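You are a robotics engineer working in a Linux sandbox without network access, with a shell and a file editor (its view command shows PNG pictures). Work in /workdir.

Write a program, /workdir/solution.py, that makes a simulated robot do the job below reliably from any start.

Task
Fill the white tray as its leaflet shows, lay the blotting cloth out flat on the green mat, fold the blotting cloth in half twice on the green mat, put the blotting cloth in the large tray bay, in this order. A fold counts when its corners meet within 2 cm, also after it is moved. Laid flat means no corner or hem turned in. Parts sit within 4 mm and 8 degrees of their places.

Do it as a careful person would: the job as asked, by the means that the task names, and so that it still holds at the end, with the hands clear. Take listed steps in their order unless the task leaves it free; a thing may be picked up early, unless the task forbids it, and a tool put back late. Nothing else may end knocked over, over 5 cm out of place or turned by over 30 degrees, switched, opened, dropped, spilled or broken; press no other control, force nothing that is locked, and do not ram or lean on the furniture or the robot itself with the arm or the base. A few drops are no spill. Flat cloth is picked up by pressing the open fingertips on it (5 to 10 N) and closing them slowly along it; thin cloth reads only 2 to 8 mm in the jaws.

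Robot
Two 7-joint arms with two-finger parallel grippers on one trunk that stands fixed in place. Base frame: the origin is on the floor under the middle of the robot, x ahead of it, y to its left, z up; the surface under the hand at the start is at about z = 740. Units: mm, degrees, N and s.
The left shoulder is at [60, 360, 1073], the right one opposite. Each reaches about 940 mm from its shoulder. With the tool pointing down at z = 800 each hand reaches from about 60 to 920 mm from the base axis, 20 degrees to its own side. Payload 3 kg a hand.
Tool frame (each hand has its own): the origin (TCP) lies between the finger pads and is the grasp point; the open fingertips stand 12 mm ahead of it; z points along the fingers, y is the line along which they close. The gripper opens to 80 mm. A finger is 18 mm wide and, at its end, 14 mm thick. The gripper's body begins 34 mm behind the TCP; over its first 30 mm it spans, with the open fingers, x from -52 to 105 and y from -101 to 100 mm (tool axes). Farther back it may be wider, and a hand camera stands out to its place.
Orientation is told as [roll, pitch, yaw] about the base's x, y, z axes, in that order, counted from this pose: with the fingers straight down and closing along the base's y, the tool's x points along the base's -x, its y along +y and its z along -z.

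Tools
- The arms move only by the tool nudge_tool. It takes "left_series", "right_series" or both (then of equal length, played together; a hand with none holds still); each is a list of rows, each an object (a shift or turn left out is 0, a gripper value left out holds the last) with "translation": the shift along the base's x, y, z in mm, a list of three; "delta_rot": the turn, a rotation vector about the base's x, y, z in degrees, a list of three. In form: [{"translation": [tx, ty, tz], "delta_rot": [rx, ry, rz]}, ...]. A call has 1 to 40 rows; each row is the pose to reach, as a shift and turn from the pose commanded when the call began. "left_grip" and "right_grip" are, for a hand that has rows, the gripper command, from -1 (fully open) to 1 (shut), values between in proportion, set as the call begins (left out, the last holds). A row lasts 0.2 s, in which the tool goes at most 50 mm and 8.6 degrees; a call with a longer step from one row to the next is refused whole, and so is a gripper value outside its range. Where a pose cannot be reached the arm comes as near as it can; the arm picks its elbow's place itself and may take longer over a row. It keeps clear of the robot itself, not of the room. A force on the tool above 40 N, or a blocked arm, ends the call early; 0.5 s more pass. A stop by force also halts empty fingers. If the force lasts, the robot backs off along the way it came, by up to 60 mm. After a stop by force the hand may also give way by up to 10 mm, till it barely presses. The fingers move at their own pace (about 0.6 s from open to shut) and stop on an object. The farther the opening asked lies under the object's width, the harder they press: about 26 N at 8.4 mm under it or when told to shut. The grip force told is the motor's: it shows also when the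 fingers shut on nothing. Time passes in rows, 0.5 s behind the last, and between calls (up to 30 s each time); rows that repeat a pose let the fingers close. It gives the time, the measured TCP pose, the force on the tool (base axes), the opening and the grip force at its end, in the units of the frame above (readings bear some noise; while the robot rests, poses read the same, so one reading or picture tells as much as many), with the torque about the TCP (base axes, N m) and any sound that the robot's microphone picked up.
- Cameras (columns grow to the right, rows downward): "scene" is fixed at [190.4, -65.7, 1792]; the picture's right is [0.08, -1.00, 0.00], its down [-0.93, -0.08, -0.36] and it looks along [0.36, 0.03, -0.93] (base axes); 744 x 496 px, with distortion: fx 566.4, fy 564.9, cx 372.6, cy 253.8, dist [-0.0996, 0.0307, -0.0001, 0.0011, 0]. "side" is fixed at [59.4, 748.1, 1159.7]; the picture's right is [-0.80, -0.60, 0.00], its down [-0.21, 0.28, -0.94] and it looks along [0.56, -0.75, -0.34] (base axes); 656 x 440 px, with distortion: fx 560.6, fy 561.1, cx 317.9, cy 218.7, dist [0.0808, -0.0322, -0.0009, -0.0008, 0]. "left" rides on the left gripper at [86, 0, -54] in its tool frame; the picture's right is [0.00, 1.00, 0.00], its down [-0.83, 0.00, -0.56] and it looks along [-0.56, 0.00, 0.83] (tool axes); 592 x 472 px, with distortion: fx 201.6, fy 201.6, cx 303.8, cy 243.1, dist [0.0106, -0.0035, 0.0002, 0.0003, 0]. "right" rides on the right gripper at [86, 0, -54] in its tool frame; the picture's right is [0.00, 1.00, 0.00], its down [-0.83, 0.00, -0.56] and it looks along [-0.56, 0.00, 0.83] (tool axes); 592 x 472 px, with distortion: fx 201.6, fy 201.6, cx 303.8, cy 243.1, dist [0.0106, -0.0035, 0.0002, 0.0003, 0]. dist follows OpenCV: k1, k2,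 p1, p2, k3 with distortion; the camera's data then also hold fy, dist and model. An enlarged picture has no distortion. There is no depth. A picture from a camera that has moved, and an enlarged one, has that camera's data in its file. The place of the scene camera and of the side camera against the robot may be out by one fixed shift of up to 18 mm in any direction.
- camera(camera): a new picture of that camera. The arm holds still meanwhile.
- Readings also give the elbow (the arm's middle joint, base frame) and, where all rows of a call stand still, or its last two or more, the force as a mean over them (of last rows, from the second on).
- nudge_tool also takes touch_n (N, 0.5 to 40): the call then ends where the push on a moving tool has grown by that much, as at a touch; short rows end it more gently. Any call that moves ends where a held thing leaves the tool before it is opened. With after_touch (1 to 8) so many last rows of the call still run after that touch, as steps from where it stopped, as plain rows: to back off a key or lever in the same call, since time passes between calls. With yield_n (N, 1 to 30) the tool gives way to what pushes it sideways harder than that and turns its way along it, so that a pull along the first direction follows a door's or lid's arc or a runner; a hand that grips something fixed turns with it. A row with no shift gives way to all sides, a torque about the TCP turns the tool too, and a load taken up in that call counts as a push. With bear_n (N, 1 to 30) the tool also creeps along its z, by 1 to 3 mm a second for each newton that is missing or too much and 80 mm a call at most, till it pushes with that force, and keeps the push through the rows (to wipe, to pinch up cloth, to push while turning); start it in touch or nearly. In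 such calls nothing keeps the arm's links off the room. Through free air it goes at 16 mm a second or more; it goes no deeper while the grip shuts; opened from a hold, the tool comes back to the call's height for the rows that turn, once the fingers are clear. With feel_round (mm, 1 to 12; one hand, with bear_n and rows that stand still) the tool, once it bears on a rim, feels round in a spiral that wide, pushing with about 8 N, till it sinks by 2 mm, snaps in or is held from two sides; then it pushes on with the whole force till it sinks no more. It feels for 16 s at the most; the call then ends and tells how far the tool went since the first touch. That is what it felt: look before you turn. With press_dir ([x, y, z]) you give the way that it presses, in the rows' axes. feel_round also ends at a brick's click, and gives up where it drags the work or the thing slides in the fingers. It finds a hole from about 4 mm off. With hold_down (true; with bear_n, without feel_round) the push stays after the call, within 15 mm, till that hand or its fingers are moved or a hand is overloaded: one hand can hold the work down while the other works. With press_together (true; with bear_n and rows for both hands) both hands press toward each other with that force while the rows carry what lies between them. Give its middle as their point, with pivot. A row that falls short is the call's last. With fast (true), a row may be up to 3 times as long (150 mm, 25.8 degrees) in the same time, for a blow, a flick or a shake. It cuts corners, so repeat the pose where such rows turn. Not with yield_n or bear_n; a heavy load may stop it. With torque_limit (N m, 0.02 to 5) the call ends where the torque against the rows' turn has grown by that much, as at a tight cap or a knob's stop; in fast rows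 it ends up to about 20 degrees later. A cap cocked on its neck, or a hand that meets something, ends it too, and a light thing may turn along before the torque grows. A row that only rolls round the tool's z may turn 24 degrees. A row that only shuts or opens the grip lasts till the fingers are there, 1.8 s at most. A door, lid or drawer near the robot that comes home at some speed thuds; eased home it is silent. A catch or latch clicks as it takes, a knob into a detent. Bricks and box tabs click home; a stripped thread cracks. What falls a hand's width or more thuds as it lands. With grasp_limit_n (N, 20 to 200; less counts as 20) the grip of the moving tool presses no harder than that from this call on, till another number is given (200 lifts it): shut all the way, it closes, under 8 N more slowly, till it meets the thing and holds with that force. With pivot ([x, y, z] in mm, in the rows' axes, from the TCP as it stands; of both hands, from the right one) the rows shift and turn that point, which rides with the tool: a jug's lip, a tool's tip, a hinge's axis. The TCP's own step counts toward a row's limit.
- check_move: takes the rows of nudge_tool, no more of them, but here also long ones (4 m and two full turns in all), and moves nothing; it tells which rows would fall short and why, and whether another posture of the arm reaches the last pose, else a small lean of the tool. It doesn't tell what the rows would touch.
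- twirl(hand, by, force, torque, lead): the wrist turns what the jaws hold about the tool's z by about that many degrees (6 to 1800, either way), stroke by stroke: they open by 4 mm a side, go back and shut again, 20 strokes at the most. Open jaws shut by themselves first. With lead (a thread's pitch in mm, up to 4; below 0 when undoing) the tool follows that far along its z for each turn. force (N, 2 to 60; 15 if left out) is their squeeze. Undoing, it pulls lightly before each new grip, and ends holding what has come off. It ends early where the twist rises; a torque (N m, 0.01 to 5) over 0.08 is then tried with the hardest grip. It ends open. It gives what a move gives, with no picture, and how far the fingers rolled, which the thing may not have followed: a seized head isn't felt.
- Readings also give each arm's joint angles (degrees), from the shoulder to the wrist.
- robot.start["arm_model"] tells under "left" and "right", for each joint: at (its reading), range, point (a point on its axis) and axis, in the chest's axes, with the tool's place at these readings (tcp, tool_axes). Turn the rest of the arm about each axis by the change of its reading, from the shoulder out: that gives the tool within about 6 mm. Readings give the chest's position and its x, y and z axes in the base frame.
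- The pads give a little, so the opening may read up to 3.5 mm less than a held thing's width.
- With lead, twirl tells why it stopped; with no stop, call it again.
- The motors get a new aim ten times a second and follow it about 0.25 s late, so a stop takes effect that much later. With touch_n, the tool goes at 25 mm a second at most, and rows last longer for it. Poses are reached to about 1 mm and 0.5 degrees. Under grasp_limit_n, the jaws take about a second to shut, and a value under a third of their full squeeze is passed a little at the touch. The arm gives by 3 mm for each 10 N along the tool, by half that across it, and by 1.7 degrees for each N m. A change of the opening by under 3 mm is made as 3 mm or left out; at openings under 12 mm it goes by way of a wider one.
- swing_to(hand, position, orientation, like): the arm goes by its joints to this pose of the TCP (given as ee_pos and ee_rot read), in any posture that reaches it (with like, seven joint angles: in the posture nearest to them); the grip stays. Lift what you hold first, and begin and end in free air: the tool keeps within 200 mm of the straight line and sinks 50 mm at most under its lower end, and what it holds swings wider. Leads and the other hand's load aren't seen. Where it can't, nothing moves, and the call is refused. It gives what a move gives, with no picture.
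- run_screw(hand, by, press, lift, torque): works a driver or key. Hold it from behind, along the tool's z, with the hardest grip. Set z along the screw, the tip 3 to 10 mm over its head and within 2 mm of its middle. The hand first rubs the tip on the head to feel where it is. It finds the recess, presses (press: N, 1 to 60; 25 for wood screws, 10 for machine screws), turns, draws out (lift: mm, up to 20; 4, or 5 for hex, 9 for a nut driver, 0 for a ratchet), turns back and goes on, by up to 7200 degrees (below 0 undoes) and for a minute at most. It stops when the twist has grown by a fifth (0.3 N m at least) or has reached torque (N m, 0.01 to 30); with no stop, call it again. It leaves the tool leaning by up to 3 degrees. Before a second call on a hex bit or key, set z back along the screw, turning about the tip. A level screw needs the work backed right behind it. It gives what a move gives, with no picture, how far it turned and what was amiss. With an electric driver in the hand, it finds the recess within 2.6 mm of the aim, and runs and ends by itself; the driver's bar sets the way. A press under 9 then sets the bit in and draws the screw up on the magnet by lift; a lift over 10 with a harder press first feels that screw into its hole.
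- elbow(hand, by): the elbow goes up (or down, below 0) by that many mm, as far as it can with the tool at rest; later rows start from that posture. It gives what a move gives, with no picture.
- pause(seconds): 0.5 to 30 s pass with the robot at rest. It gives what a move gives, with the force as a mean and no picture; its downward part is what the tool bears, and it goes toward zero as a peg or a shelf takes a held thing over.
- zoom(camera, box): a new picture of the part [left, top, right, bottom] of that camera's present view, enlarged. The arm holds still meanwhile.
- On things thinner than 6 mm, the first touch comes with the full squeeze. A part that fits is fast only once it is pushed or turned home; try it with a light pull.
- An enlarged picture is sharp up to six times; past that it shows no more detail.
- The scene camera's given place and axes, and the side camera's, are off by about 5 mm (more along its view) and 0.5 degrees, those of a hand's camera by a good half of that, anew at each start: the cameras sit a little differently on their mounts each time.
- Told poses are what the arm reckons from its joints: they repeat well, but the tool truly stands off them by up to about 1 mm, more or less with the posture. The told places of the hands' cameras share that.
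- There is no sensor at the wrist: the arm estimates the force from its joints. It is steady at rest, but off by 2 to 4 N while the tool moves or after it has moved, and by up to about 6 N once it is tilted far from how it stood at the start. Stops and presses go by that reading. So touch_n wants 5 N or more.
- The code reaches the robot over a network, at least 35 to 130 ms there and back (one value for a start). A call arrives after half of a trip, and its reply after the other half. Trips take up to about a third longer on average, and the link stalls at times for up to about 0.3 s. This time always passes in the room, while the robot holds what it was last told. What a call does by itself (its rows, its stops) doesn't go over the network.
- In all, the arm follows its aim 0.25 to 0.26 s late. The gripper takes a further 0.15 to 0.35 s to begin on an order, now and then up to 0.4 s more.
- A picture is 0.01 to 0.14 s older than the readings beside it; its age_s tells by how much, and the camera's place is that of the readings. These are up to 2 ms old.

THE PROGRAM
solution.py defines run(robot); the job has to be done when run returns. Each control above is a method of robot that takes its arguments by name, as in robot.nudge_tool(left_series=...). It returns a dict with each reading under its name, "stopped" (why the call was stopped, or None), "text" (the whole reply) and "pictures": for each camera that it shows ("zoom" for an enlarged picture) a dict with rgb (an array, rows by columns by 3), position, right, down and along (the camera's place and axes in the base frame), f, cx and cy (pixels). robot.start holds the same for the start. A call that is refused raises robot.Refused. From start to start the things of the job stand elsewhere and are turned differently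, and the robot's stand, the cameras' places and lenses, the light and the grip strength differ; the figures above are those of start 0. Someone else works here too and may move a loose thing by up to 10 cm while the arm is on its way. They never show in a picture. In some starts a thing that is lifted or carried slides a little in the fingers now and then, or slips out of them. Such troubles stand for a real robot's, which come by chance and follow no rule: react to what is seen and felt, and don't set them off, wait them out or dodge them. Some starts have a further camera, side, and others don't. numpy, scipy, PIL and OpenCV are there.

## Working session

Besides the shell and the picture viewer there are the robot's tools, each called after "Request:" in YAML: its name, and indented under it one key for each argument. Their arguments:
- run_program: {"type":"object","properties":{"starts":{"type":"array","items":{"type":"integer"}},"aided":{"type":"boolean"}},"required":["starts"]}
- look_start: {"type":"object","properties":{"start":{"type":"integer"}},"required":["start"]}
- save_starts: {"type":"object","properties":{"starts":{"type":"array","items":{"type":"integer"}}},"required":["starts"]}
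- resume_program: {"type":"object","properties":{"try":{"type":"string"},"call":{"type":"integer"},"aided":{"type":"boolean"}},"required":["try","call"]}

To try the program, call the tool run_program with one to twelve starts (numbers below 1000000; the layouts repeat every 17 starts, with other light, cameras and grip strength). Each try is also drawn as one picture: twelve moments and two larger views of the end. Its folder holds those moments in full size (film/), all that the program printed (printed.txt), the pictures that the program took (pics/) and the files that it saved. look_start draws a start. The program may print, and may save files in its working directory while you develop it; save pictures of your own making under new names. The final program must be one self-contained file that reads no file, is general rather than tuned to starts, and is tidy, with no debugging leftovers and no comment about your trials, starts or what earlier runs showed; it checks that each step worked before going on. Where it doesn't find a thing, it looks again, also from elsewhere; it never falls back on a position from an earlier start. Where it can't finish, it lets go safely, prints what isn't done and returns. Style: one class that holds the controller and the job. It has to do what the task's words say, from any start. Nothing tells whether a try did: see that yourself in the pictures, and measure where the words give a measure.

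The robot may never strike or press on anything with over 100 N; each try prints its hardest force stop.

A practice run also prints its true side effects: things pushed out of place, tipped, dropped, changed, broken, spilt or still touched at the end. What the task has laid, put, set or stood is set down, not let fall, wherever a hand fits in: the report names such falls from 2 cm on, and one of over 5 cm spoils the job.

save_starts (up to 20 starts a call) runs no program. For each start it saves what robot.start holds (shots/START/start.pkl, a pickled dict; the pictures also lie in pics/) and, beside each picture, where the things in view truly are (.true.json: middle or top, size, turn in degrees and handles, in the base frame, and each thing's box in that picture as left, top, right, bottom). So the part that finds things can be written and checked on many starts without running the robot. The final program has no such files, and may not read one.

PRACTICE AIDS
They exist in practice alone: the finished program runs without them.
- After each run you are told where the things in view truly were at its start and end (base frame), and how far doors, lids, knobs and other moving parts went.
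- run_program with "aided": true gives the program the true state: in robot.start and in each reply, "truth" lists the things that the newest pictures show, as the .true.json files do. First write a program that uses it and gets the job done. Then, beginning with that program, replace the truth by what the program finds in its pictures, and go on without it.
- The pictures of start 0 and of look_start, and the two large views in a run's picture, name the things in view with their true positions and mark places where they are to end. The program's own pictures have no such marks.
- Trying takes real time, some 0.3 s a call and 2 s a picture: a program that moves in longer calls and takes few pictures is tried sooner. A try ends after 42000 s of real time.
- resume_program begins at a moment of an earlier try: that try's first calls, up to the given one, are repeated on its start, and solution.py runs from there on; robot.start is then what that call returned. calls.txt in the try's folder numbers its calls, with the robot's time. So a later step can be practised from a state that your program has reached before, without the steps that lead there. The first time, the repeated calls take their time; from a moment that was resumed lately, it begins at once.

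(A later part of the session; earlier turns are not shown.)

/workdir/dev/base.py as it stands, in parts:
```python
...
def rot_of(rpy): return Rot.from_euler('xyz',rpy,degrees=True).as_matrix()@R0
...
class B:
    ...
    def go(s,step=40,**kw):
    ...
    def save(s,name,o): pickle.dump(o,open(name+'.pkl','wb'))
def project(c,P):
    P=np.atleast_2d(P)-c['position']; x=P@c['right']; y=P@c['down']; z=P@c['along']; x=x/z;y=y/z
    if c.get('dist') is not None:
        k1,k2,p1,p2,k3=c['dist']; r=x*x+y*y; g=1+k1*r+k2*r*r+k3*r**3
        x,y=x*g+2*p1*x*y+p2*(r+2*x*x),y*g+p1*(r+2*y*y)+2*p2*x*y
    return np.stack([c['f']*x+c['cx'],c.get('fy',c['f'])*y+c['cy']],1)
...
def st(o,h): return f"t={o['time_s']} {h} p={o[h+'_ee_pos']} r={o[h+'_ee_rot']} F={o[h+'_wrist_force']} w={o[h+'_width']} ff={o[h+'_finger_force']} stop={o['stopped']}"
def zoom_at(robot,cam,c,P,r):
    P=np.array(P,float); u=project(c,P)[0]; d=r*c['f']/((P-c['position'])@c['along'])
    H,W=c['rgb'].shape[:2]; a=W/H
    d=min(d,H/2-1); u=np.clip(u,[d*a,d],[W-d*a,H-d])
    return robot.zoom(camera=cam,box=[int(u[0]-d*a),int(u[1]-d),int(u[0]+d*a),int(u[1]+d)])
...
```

View /tmp/a.png

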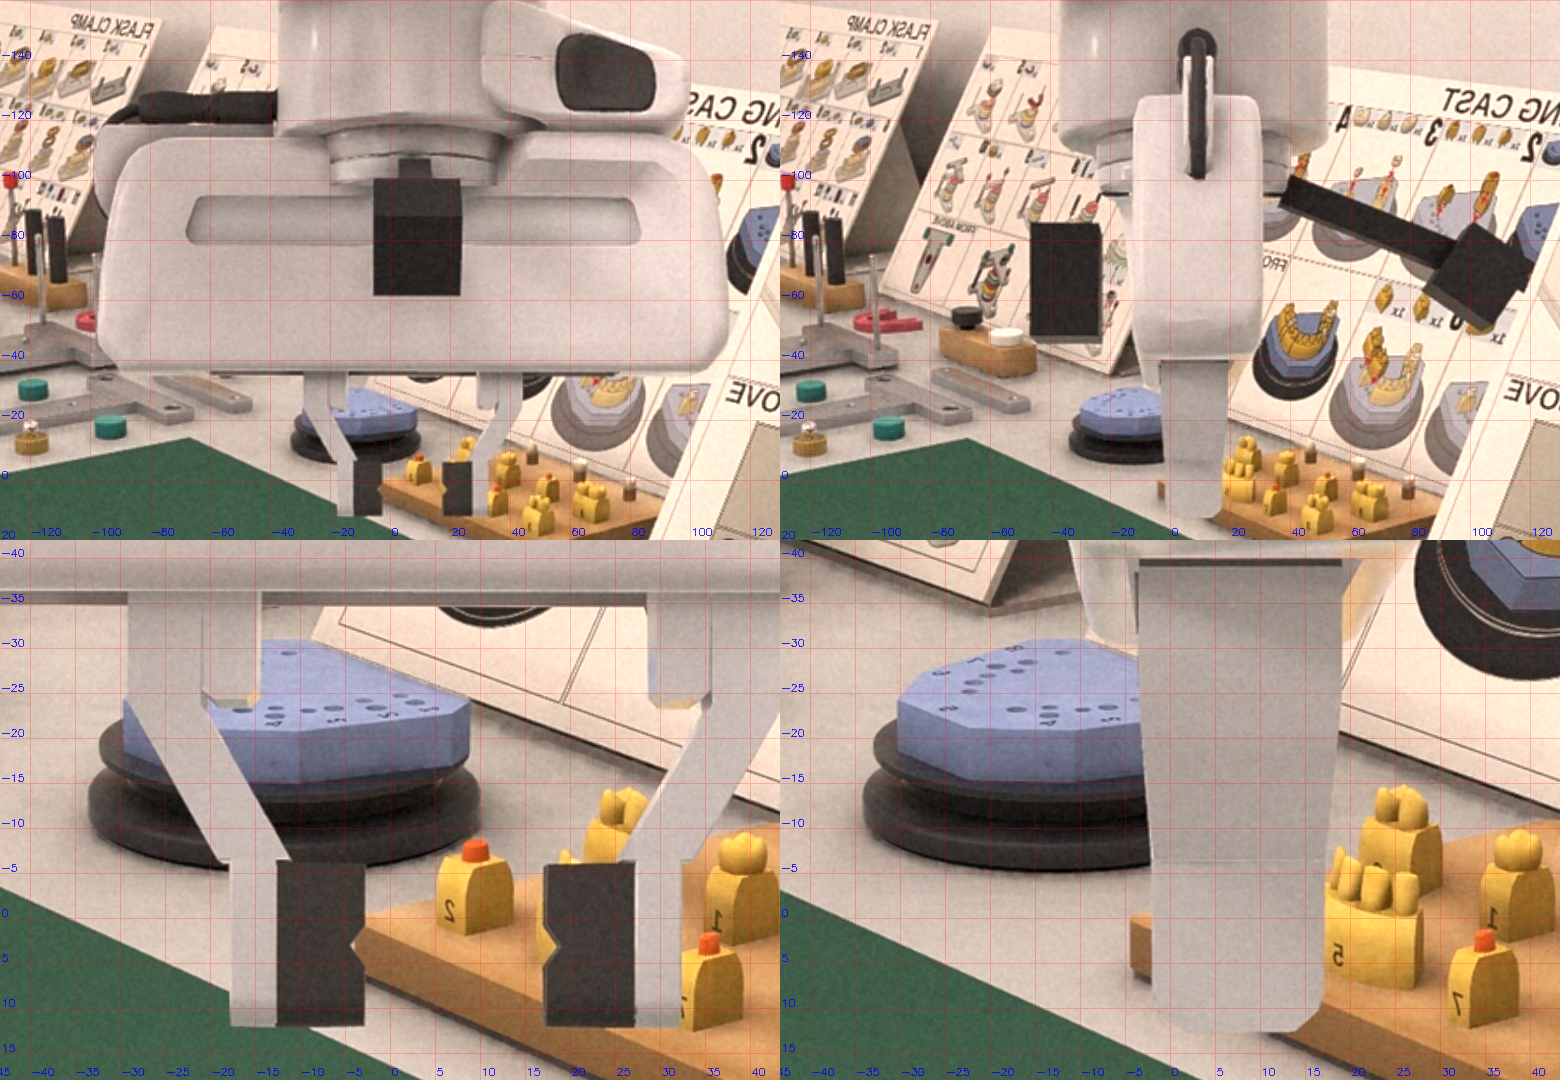

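```bash
cd /workdir
cat > dev/edge.py <<'E'
import numpy as np, cv2
from scipy.spatial.transform import Rotation as Rot
from scipy.optimize import least_squares
from scipy.ndimage import map_coordinates
from base import project
def moved(c,x):
    c=dict(c); R=Rot.from_rotvec(np.radians(x[3:6])).as_matrix()
    c['position']=c['position']+x[:3]
    for k in('right','down','along'): c[k]=R@c[k]
    return c
def seg(a,b,step=6):
    a,b=np.array(a,float),np.array(b,float); n=max(2,int(np.linalg.norm(b-a)/step)); t=(np.arange(n)+.5)/n
    return a+t[:,None]*(b-a),np.tile((b-a)/np.linalg.norm(b-a),(n,1))
def measure(c,img,P,T,r):
    u=project(c,P); t=project(c,P+T*.5)-u; t/=np.linalg.norm(t,axis=1)[:,None]; n=np.stack([t[:,1],-t[:,0]],1)
    s=np.arange(-r-1,r+1.01,.5); q=u[:,None]+s[None,:,None]*n[:,None]
    pr=sum(map_coordinates(img,[q[...,1]+k*t[:,1:],q[...,0]+k*t[:,:1]],order=1,mode='nearest') for k in(-1.5,0,1.5))/3
    g=pr[:,3:-1]-pr[:,1:-3]; i=np.clip(g.argmax(1),1,g.shape[1]-2); k=np.arange(len(P))
    a,b,d=g[k,i-1],g[k,i],g[k,i+1]; off=s[2:-2][i]+.5*np.clip(.5*(a-d)/np.minimum(a-2*b+d,-1e-6),-1,1)
    H,W=img.shape; ok=(u[:,0]>r)&(u[:,0]<W-r)&(u[:,1]>r)&(u[:,1]<H-r)
    return u+off[:,None]*n,n,b*ok
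def ortho(c,f,xs,ys):
    U,V=np.meshgrid(xs,ys); uv=project(c,f(U.ravel(),V.ravel())).reshape(*U.shape,2).astype('f4')
    return cv2.remap(c['rgb'],uv[...,0],uv[...,1],cv2.INTER_CUBIC)
E
python3 - <<'E'
import pickle,glob,cv2,numpy as np,sys
sys.path.insert(0,'dev')
from base import *; from edge import *
D=pickle.load(open('runs/005_start6/survey.pkl','rb'))
ims=[cv2.resize(D[k]['pic']['rgb'][:,:,::-1],None,fx=.85,fy=.85,interpolation=cv2.INTER_AREA) for k in('l1','r1','l_brush')]
cv2.imwrite('/tmp/a.png',np.hstack(ims))
E
cat dev/base.py > solution.py; cat >> solution.py <<'E'
def run(robot):
    b=B(robot); D={}
    def keep(n,o):
        D[n]=dict(pic=list(o['pictures'].values())[0],state={k:v for k,v in b.last.items() if k not in('pictures','truth','text')}); return o
    b.go(left=([280,620,1080],[0,0,0]),right=([280,-660,1080],[0,0,0]),step=50)
    c=keep('scene',robot.camera(camera='scene'))['pictures']['scene']
    keep('z_mat',zoom_at(robot,'scene',c,[605,-205,740],270))
    keep('z_tray',zoom_at(robot,'scene',c,[590,57,750],200))
    keep('z_small',zoom_at(robot,'scene',c,[490,57,750],80))
    keep('z_leaf',zoom_at(robot,'scene',c,[959,230,873],200))
    keep('z_above',zoom_at(robot,'scene',c,[885,105,770],75))
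    keep('z_brush',zoom_at(robot,'scene',c,[830,77,744],75))
    keep('z_plate',zoom_at(robot,'scene',c,[780,350,755],75))
    s=robot.start['pictures']['side']
    keep('s_small',zoom_at(robot,'side',s,[490,57,750],90))
    keep('s_cup',zoom_at(robot,'side',s,[780,350,755],70))
    keep('s_leaf',zoom_at(robot,'side',s,[959,230,873],200))
    for n,p,r in [('h0',[530,57,830],[0,0,0]),('h1',[490,57,830],[0,0,-90]),('h2',[450,57,830],[0,0,-180])]:
        b.go(left=(p,r),step=50); keep(n,robot.zoom(camera='left',box=[100,30,500,349]))
    # touch the leaflet with the finger tip, the table, the tray floor
    b.go(left=([600,230,900],[0,0,-180]),left_grip=1)
    b.go(left=([880,230,880],[0,-30,-180]) if 0 else ([860,230,880],[0,30,-180])); print(st(b.last,'left'))
    for z in (800,):
        b.go(left=([860,230,z],[0,30,-180])); print(st(b.last,'left'))
        b.go(left=([915,230,z],[0,30,-180]),touch_n=6,step=5); print(st(b.last,'left'))
        b.go(left=([840,230,z+30],[0,30,-180]))
    keep('z_leaf2',zoom_at(robot,'scene',c,[959,230,873],200))
    b.go(left=([640,57,800],[0,0,-180]))
    b.go(left=([640,57,748],[0,0,-180]),touch_n=6,step=5); print(st(b.last,'left'),b.last['text'][:200])
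    b.go(left=([640,57,800],[0,0,-180])); b.go(left=([600,210,800],[0,0,-90]))
    b.go(left=([600,210,745],[0,0,-90]),touch_n=6,step=5); print(st(b.last,'left'))
    b.go(left=([600,210,900],[0,0,-90])); print(st(b.last,'left'))
    print(robot.check_move(left_series=[dict(translation=[100,0,0]),dict(translation=[400,0,0])]))
    b.save('close',D)
E
```

```text
(no output)
```

Request:
run_program:
  starts: [6]

```text
start 6: the program ran to its end; ended at 38 s after 31 calls; force stops 0; side effects: none; picture: runs/007_start6/film.png
truly, at the start (base frame, mm): build-up tray middle [590.0, 57.0, 752.0], turned -89.0 degrees; welled mixing plate middle [766.0, 308.0, 747.0], turned 26.0 degrees; rinsing cup middle [797.0, 404.0, 765.0], turned 142.0 degrees; build-up brush middle [841.0, 77.0, 744.0], turned 104.0 degrees; blotting cloth middle [576.0, 355.0, 743.0], its own corners [[433.0, 399.0, 741.0], [448.0, 271.0, 741.0], [704.0, 251.0, 741.0], [657.0, 282.0, 752.0]], 60% lying open; green mat top [605.0, -205.0, 740.0], turned -90.0 degrees; large tray bay top [644.0, 58.0, 744.0], turned -89.0 degrees; incisor section middle [851.0, -136.0, 763.0], turned -90.0 degrees; molar die middle [850.0, -178.0, 760.0], turned -90.0 degrees; premolar die middle [850.0, -94.0, 760.0], turned -90.0 degrees; premolar section middle [850.0, -52.0, 762.0], turned -90.0 degrees; single molar section middle [895.0, -136.0, 762.0], turned -90.0 degrees; canine section middle [895.0, -178.0, 763.0], turned -90.0 degrees; canine die middle [895.0, -94.0, 760.0], turned -90.0 degrees; die rack middle [895.0, -115.0, 753.0], turned -90.0 degrees; double molar section middle [895.0, -52.0, 762.0], turned -90.0 degrees
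truly, at the end (base frame, mm): build-up tray middle [590.0, 57.0, 752.0], turned -89.0 degrees; welled mixing plate middle [766.0, 308.0, 747.0], turned 26.0 degrees; rinsing cup middle [797.0, 404.0, 765.0], turned 142.0 degrees; build-up brush middle [841.0, 77.0, 744.0], turned 104.0 degrees; blotting cloth middle [576.0, 355.0, 743.0], its own corners [[433.0, 399.0, 741.0], [448.0, 271.0, 741.0], [704.0, 251.0, 741.0], [657.0, 282.0, 752.0]], 60% lying open; green mat top [605.0, -205.0, 740.0], turned -90.0 degrees; large tray bay top [644.0, 58.0, 744.0], turned -89.0 degrees; wooden brush rest middle [797.0, 80.0, 752.0], turned -76.0 degrees; build-up tray leaflet middle [966.0, 230.0, 873.0], turned -90.0 degrees; premolar section middle [850.0, -52.0, 762.0], turned -90.0 degrees; premolar die middle [850.0, -94.0, 760.0], turned -90.0 degrees; double molar section middle [895.0, -52.0, 762.0], turned -90.0 degrees; canine die middle [895.0, -94.0, 760.0], turned -90.0 degrees; incisor section middle [851.0, -136.0, 763.0], turned -90.0 degrees
t=20.4 left p=[859.6, 229.3, 880.6] r=[0.2, 29.6, -179.8] F=[-2.6, 0.4, 0.3] w=0.0 ff=32.1 stop=None
t=21.6 left p=[860.3, 229.3, 800.0] r=[0.2, 29.8, -179.8] F=[-1.1, 0.8, 1.3] w=0.0 ff=31.7 stop=None
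t=23.4 left p=[881.0, 230.4, 800.4] r=[0.2, 29.8, -179.8] F=[0.5, -0.6, 0.1] w=0.0 ff=31.5 stop=stopped in row 6 (left hand): the force on the tool changed by as much as was asked; the commanded pose now lies on the row's line, as far along as the tool got
t=29.7 left p=[640.1, 57.1, 756.4] r=[-0.4, 0.3, 179.9] F=[1.0, -2.0, 2.3] w=0.0 ff=31.6 stop=stopped in row 11 (left hand): the force on the tool changed by as much as was asked; the commanded pose now lies on the row's line, as far along as the tool got time_s: 29.7
left_ee_pos: [640.1, 57.1, 756.4]
left_ee_rot: [-0.4, 0.3, 179.9]
left_wrist_force: [1.0, -2.0, 2.3]
left_ft_torque: [0.02, -0.07, -0.18]
left_width: 0.0
left_finger_force: 31.6
left_join
t=36.8 left p=[600.3, 209.4, 752.5] r=[0.1, -0.2, -90.3] F=[-2.6, -2.4, 0.5] w=0.0 ff=31.5 stop=stopped in row 11 (left hand): the force on the tool changed by as much as was asked; the commanded pose now lies on the row's line, as far along as the tool got
t=38.2 left p=[599.0, 209.9, 899.2] r=[0.2, 0.2, -89.8] F=[1.1, 0.5, 0.1] w=0.0 ff=31.5 stop=None
{'stopped': None, 'text': 'left hand would fall short: row 2 (row 2: the arm is stretched; short by 147.0 mm and 0.0 degrees; no clear posture reaches the last pose from here)', 'left hand would fall short': 'row 2 (row 2: the arm is stretched; short by 147.0 mm and 0.0 degrees; no clear posture reaches the last pose from here)', 'pictures': {}}
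```

```bash
cd /workdir
cat > dev/meas1.py <<'E'
import pickle,glob,cv2,numpy as np,sys
sys.path.insert(0,'dev')
from base import *; from edge import *
D=pickle.load(open('runs/007_start6/close.pkl','rb'))
def gray(c): return cv2.GaussianBlur(c['rgb'].astype('f4').mean(2),(0,0),.7)
def rect(w,h,z,cx=0,cy=0,sign=1):
    C=np.array([[-w/2,-h/2],[w/2,-h/2],[w/2,h/2],[-w/2,h/2]])+[cx,cy]; C=np.c_[C,np.full(4,z)]
    S=[seg(C[i],C[(i+1)%4]) for i in range(4)]
    return np.vstack([s[0] for s in S]),sign*np.vstack([s[1] for s in S])
def place(x,P,T):
    R=Rot.from_euler('z',x[2],degrees=True).as_matrix(); return P@R.T+[x[0],x[1],740],T@R.T
def tray(h,w=4):
    S=[rect(204,310,h),rect(204-2*w,310-2*w,h,sign=-1)]
    return np.vstack([s[0] for s in S]),np.vstack([s[1] for s in S])
# params: scene cam 6, tray 3, wall h, wall w, hand cam 6 (tool frame)
def cam(n,x):
    c=D[n]['pic']
    if n[0]=='z': return moved(c,x[:6])
    R=rot_of(D[n]['state']['left_ee_rot']); return moved(c,np.r_[R@x[11:14],R@x[14:17]])
def model(n,x):
    if n=='z_mat': return place([605,-205,0],*rect(390,400,0,sign=-1))
    return place(x[6:9],*tray(x[9],x[10]))
x=np.zeros(17); x[6:11]=590,57,-89,18,4
names=['z_mat','z_tray','z_small','h0','h1','h2']
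for it,r in enumerate([22,12,6,4,3,3,2]):
    M={}
    for n in names:
        if it<2 and n!='z_mat': continue
        c=cam(n,x); P,T=model(n,x); u,nn,g=measure(c,gray(D[n]['pic']),P,T,r*(2 if n in('z_small',) else 1)+(3 if it==2 else 0)); M[n]=(u,nn,g>4)
    def res(x):
        o=[x[:3]/15,x[3:6]/.5,x[11:14]/3,x[14:17]/.3,(x[6:11]-[590,57,-89,18,4])/5]
        for n,(u,nn,k) in M.items(): o.append((((project(cam(n,x),model(n,x)[0]) -u)*nn).sum(1))[k]/.5 if len(model(n,x)[0])==len(u) else np.zeros(k.sum()))
        return np.concatenate(o)
    s=least_squares(res,x,loss='cauchy'); x=s.x
print(np.round(x,2),np.median(abs(s.fun)))
R=Rot.from_euler('z',x[8],degrees=True).as_matrix()
def grid(im,xs,ys,g):
    im=im[:,:,::-1].copy(); ov=im.copy()
    for i,v in enumerate(xs):
        if abs(v-round(v/g)*g)<1e-6: cv2.line(ov,(i,0),(i,999),(0,0,255),1); cv2.putText(im,str(int(round(v))),(i+1,len(ys)-3),0,.33,(255,0,0),1)
    for i,v in enumerate(ys):
        if abs(v-round(v/g)*g)<1e-6: cv2.line(ov,(0,i),(1999,i),(0,0,255),1); cv2.putText(im,str(int(round(v))),(1,i-2),0,.33,(255,0,0),1)
    return cv2.addWeighted(im,.82,ov,.18,0)
xs=np.arange(-420,420)/4; ys=np.arange(-140,-640,-1)/4
ims=[grid(ortho(cam(n,x),lambda u,v:np.c_[u,v,0*u+z]@R.T+[x[6],x[7],740],xs,ys),xs,ys,10) for n,z in(('z_small',10),('h1',10))]
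cv2.imwrite('/tmp/a.png',np.vstack([np.hstack(ims),np.hstack([cv2.resize(D[k]['pic']['rgb'][60:440,:,::-1],(840,480)) for k in('s_small','s_cup')])]))
pickle.dump(x,open('/tmp/x6.pkl','wb'))
E
python3 dev/meas1.py
```

```text
[-5.8800e+00  6.7600e+00  2.4600e+00  6.0000e-01 -1.1000e-01 -1.4000e-01
  5.9068e+02  5.7170e+01 -8.9470e+01 -9.2620e+01  3.0000e+00 -3.4957e+02
 -1.0274e+02 -4.0559e+02 -1.1300e+00 -1.3380e+01  6.0000e-02] 0.0
```

View /tmp/a.png

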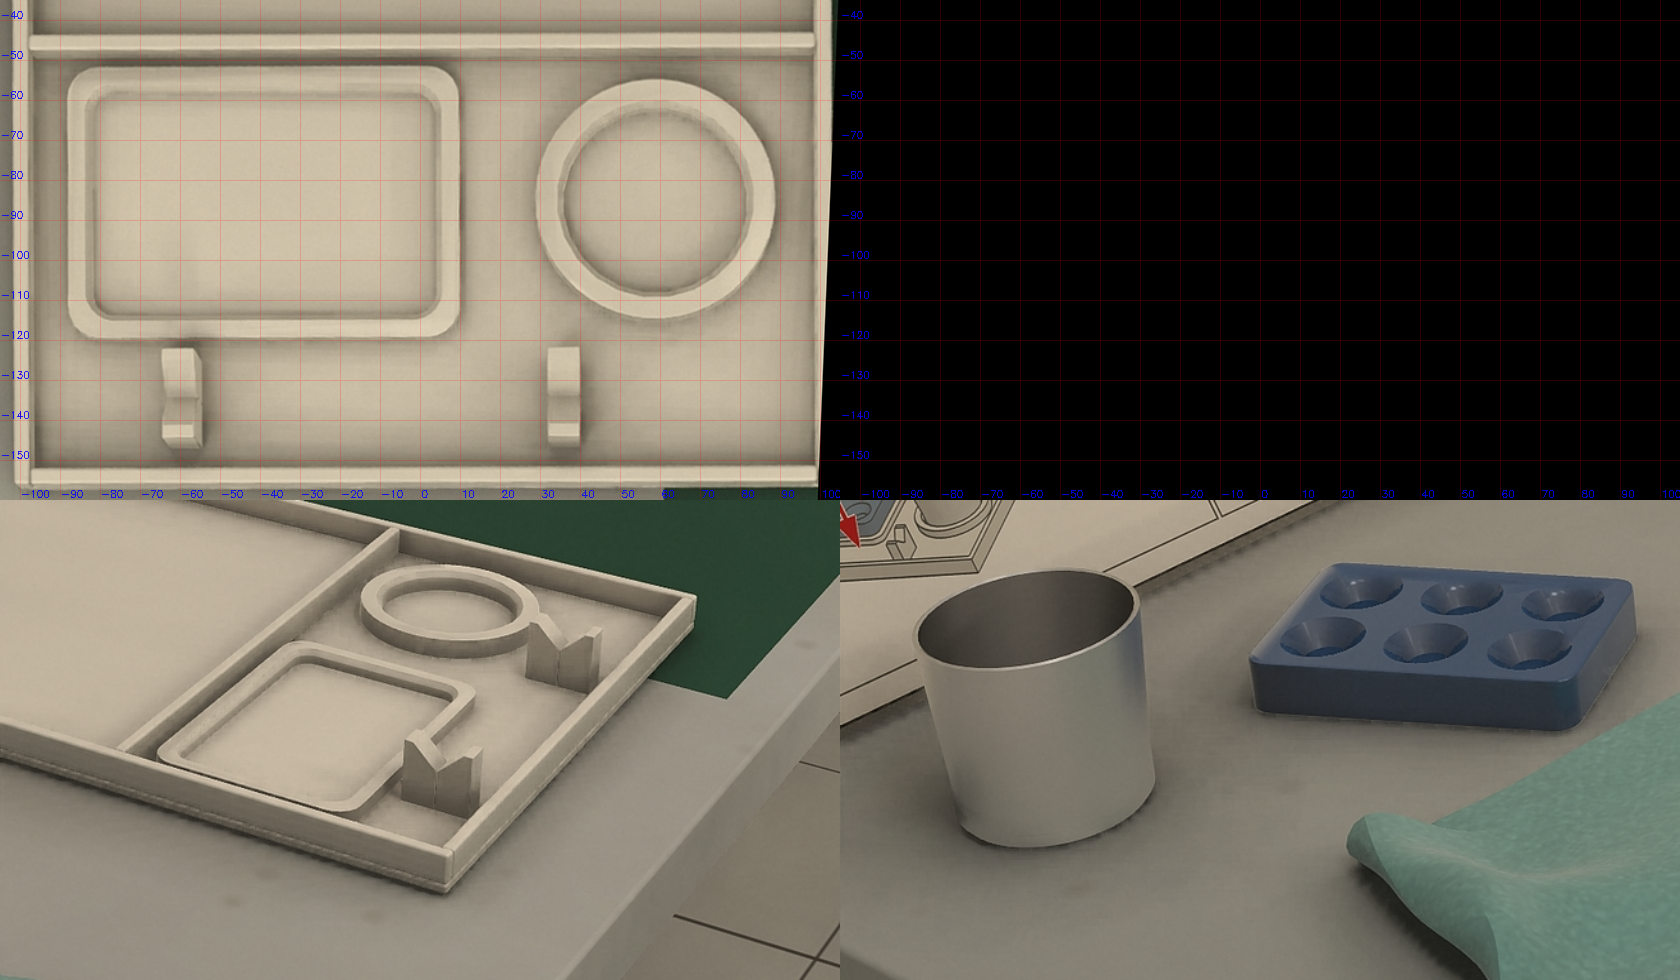

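```bash
cd /workdir; cat >> dev/edge.py <<'E'
def gray(c): return cv2.GaussianBlur(c['rgb'].astype('f4').mean(2),(0,0),.7)
def line(a,b,n):
    a,b=np.array(a,float),np.array(b,float); t=(np.arange(n)+.5)/n
    return np.c_[a+t[:,None]*(b-a),np.tile((b-a)/np.linalg.norm(b-a),(n,1))]
def box(w,h,z,cx=0,cy=0,sign=1,n=24,trim=6):
    x,y=w/2,h/2; S=[((-x+trim,-y),(x-trim,-y)),((x,-y+trim),(x,y-trim)),((x-trim,y),(-x+trim,y)),((-x,y-trim),(-x,-y+trim))]
    E=np.vstack([line((a[0]+cx,a[1]+cy,z),(b[0]+cx,b[1]+cy,z),n) for a,b in S]); E[:,3:]*=sign; return E
def circ(r,z,cx=0,cy=0,sign=1,n=40):
    a=np.arange(n)*2*np.pi/n; return np.c_[cx+r*np.cos(a),cy+r*np.sin(a),0*a+z,-sign*np.sin(a),sign*np.cos(a),0*a]
def put(x,E):
    R=Rot.from_euler('z',x[2],degrees=True).as_matrix(); return E[:,:3]@R.T+[x[0],x[1],740],E[:,3:]@R.T
E
cat > dev/meas1.py <<'E'
import pickle,glob,cv2,numpy as np,sys
sys.path.insert(0,'dev')
from base import *; from edge import *
D=pickle.load(open('runs/007_start6/close.pkl','rb'))
S0=dict(h=16,w=4,vd=-45,hd=16,wd=4,pu=-39,pv=-85,pw=98,ph=68,pz=10,piw=88,pih=58,ru=59,rv=-85,ro=30,ri=24,rz=11)
K=list(S0)
def tray(p):
    s=dict(zip(K,p)); globals().update(s)
    return np.vstack([box(204,310,h),box(204-2*w,310-2*w,h,sign=-1),line((-92,vd-wd/2,hd),(92,vd-wd/2,hd),24),line((92,vd+wd/2,hd),(-92,vd+wd/2,hd),24),
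      box(pw,ph,pz,pu,pv,n=12,trim=10),box(piw,pih,pz,pu,pv,-1,n=12),circ(ro,rz,ru,rv),circ(ri,rz,ru,rv,-1)])
def cam(n,x):
    c=D[n]['pic']
    if n[0]=='z': return moved(c,x[:6])
    R=rot_of(D[n]['state']['left_ee_rot']); return moved(c,np.r_[R@x[9:12],R@x[12:15]])
def model(n,x):
    if n=='z_mat': return put([605,-205,0],box(390,400,0,sign=-1,n=50))
    return put(x[6:9],tray(x[15:]))
x0=np.zeros(15+len(K)); x0[6:9]=590,57,-89; x0[15:]=list(S0.values()); x=x0.copy()
sig=np.r_[[15]*3,[.5]*3,1,1,1,[3]*3,[.3]*3,[2]*len(K)]
names=['z_mat','z_tray','z_small','h0','h1','h2']
for it,r in enumerate([22,10,3,3,3,3,3,2,2,2]):
    M={}
    for n in names:
        if it<2 and n!='z_mat': continue
        c=cam(n,x); P,T=model(n,x); u,nn,g=measure(c,gray(D[n]['pic']),P,T,r*(1 if n in('z_tray','z_mat') else 2.5)); M[n]=(u,nn,g>3)
    def res(x):
        o=[(x-x0)/sig]
        for n,(u,nn,k) in M.items(): o.append((((project(cam(n,x),model(n,x)[0]) -u)*nn).sum(1))[k]/(.7 if it>1 else 3))
        return np.concatenate(o)
    s=least_squares(res,x,loss='cauchy',max_nfev=15); x=s.x
print(np.round(x[:15],2),np.median(abs(s.fun))); print(dict(zip(K,np.round(x[15:],2).tolist())))
pickle.dump(x,open('/tmp/x6.pkl','wb'))
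ims=[]
for n in('z_small','h1'):
    im=D[n]['pic']['rgb'][:,:,::-1].copy()
    for u in project(cam(n,x),model(n,x)[0]): cv2.circle(im,tuple((u*16).astype(int)),14,(0,0,255),-1,cv2.LINE_AA,4)
    ims.append(cv2.resize(im,(int(im.shape[1]*500/im.shape[0]),500)))
cv2.imwrite('/tmp/a.png',np.hstack(ims))
E
python3 dev/meas1.py
```

```text
[-1.4600e+00  5.5800e+00  3.6500e+00  6.7000e-01  9.0000e-02 -2.2000e-01
  5.9046e+02  5.6720e+01 -8.9340e+01  3.0100e+00  8.2000e-01 -2.3400e+00
  3.4000e-01  2.2000e-01 -1.2000e-01] 0.36500741550227467
{'h': 13.47, 'w': 3.86, 'vd': -44.96, 'hd': 13.22, 'wd': 3.93, 'pu': -40.02, 'pv': -84.02, 'pw': 98.09, 'ph': 67.97, 'pz': 8.4, 'piw': 89.24, 'pih': 56.49, 'ru': 58.23, 'rv': -83.94, 'ro': 29.93, 'ri': 24.44, 'rz': 10.45}
```

View /tmp/a.png

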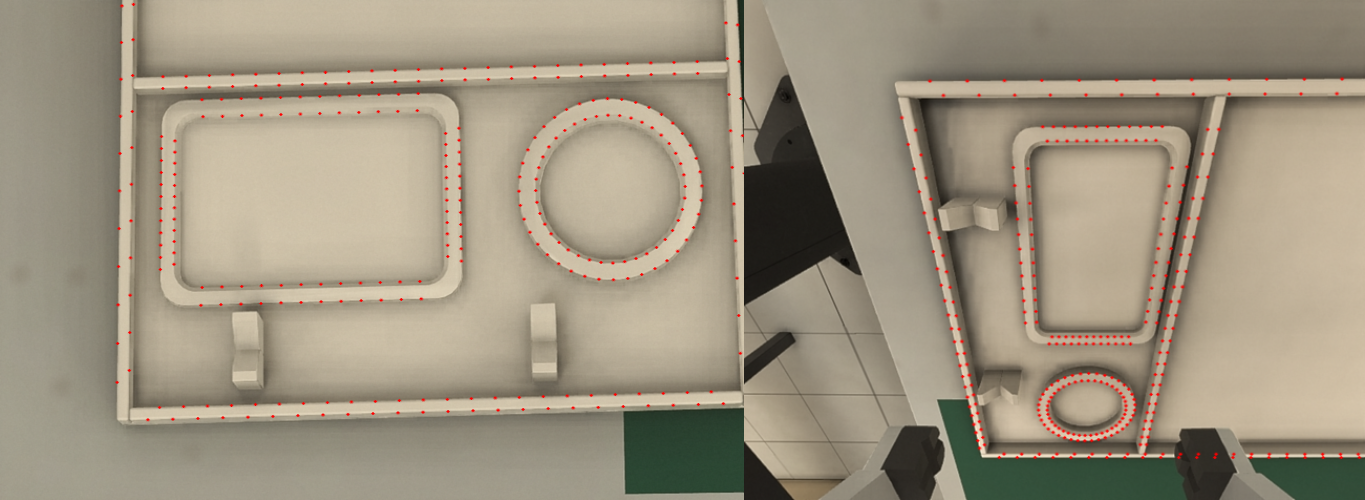

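```bash
cd /workdir
cat > dev/meas2.py <<'E'
import pickle,glob,cv2,numpy as np,sys
sys.path.insert(0,'dev')
from base import *; from edge import *
D=pickle.load(open('runs/007_start6/close.pkl','rb')); x=pickle.load(open('/tmp/x6.pkl','rb'))
def cam(n):
    c=D[n]['pic']
    if n[0]=='z': return moved(c,x[:6])
    R=rot_of(D[n]['state']['left_ee_rot']); return moved(c,np.r_[R@x[9:12],R@x[12:15]])
def grid(im,xs,ys,g):
    im=im[:,:,::-1].copy(); ov=im.copy()
    for i,v in enumerate(xs):
        if abs(v-round(v/g)*g)<1e-6: cv2.line(ov,(i,0),(i,999),(0,0,255),1); cv2.putText(im,str(int(round(v))),(i+1,len(ys)-3),0,.33,(255,0,0),1)
    for i,v in enumerate(ys):
        if abs(v-round(v/g)*g)<1e-6: cv2.line(ov,(0,i),(1999,i),(0,0,255),1); cv2.putText(im,str(int(round(v))),(1,i-2),0,.33,(255,0,0),1)
    return cv2.addWeighted(im,.82,ov,.18,0)
# leaflet corners from z_leaf
c=cam('z_leaf'); g=gray(c); m=(g>np.percentile(g,75)*.86).astype('u1')
m=cv2.morphologyEx(m,cv2.MORPH_CLOSE,np.ones((7,7))); m=cv2.morphologyEx(m,cv2.MORPH_OPEN,np.ones((5,5)))
k=max(cv2.findContours(m,0,1)[0],key=cv2.contourArea); q=cv2.approxPolyDP(cv2.convexHull(k),12,True)[:,0].astype(float); print(q)
def res(p):
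    x0,y0,al,L,W=p; P=np.array([[x0+L*np.sin(al)*a,y0+W/2*b,741+L*np.cos(al)*a] for a in(0,1) for b in(-1,1)])
    u=project(c,P); return np.concatenate([w-q[np.linalg.norm(q-w,axis=1).argmin()] for w in u]+[[(L*np.cos(al)-264)*5]])
s=least_squares(res,[863,230,.6,320,420]); print(s.x,np.degrees(s.x[2]),s.fun.round(1)); x0,y0,al,L,W=s.x
xs=np.arange(0,800)/10; ys=np.arange(600,0,-1)/10
a=grid(ortho(cam('z_above'),lambda u,v:np.c_[x0+v*np.sin(al),y0-90-u,741+v*np.cos(al)],xs,ys),xs,ys,5)[100:560]
ya=np.radians(104+180); e=np.array([np.cos(ya),np.sin(ya),0]); n=np.array([-e[1],e[0],0])
xs=np.arange(-400,400)/4; ys=np.arange(60,-60,-1)/4
b=grid(ortho(cam('z_brush'),lambda u,v:[841,77,744]+u[:,None]*e+v[:,None]*n,xs,ys),xs,ys,10)
cb=cam('z_brush'); U=np.arange(-90,91,5.); V=np.arange(-8,8,.1)
o=ortho(cb,lambda u,v:[841,77,744]+u[:,None]*e+v[:,None]*n,U,V).astype(float); yel=(o[...,0]+o[...,1])/2-o[...,2]
print([(int(u),round(float((yel[:,i]>50).sum())*.1,1)) for i,u in enumerate(U) if (yel[:,i]>50).any()])
R=Rot.from_euler('z',x[8],degrees=True).as_matrix()
xs=np.arange(-1600,-1100)/10; ys=np.arange(340,0,-1)/10
p=[grid(ortho(cam('h1'),lambda u,v:np.c_[0*u+uu,u,v]@R.T+[x[6],x[7],740],xs,ys),xs,ys,5)[:,50:450] for uu in(-64,32)]
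cv2.imwrite('/tmp/a.png',np.hstack([a,np.vstack([b,np.hstack(p)])]))
E
python3 dev/meas2.py
```

```text
[[645.  18.]
 [651. 355.]
 [195. 359.]
 [ 95.  27.]]
[8.68732753e+02 2.29764899e+02 5.02103192e-01 3.01099199e+02
 4.20034738e+02] 28.768393807555235 [ 1.2 -2.1  2.8  2.4 -1.  -1.3 -2.3  1.  -0.3]
[(-30, 9.8), (-25, 9.8), (-20, 10.0), (-15, 9.9), (-10, 10.0), (-5, 9.8), (0, 9.7), (5, 9.5), (10, 9.4), (15, 9.2), (20, 9.0), (25, 8.8), (30, 8.5), (35, 8.3), (40, 8.1), (45, 7.9), (50, 7.6), (55, 7.5), (60, 7.2), (65, 7.0), (70, 6.8), (75, 6.4), (80, 6.3), (85, 5.5)]
```

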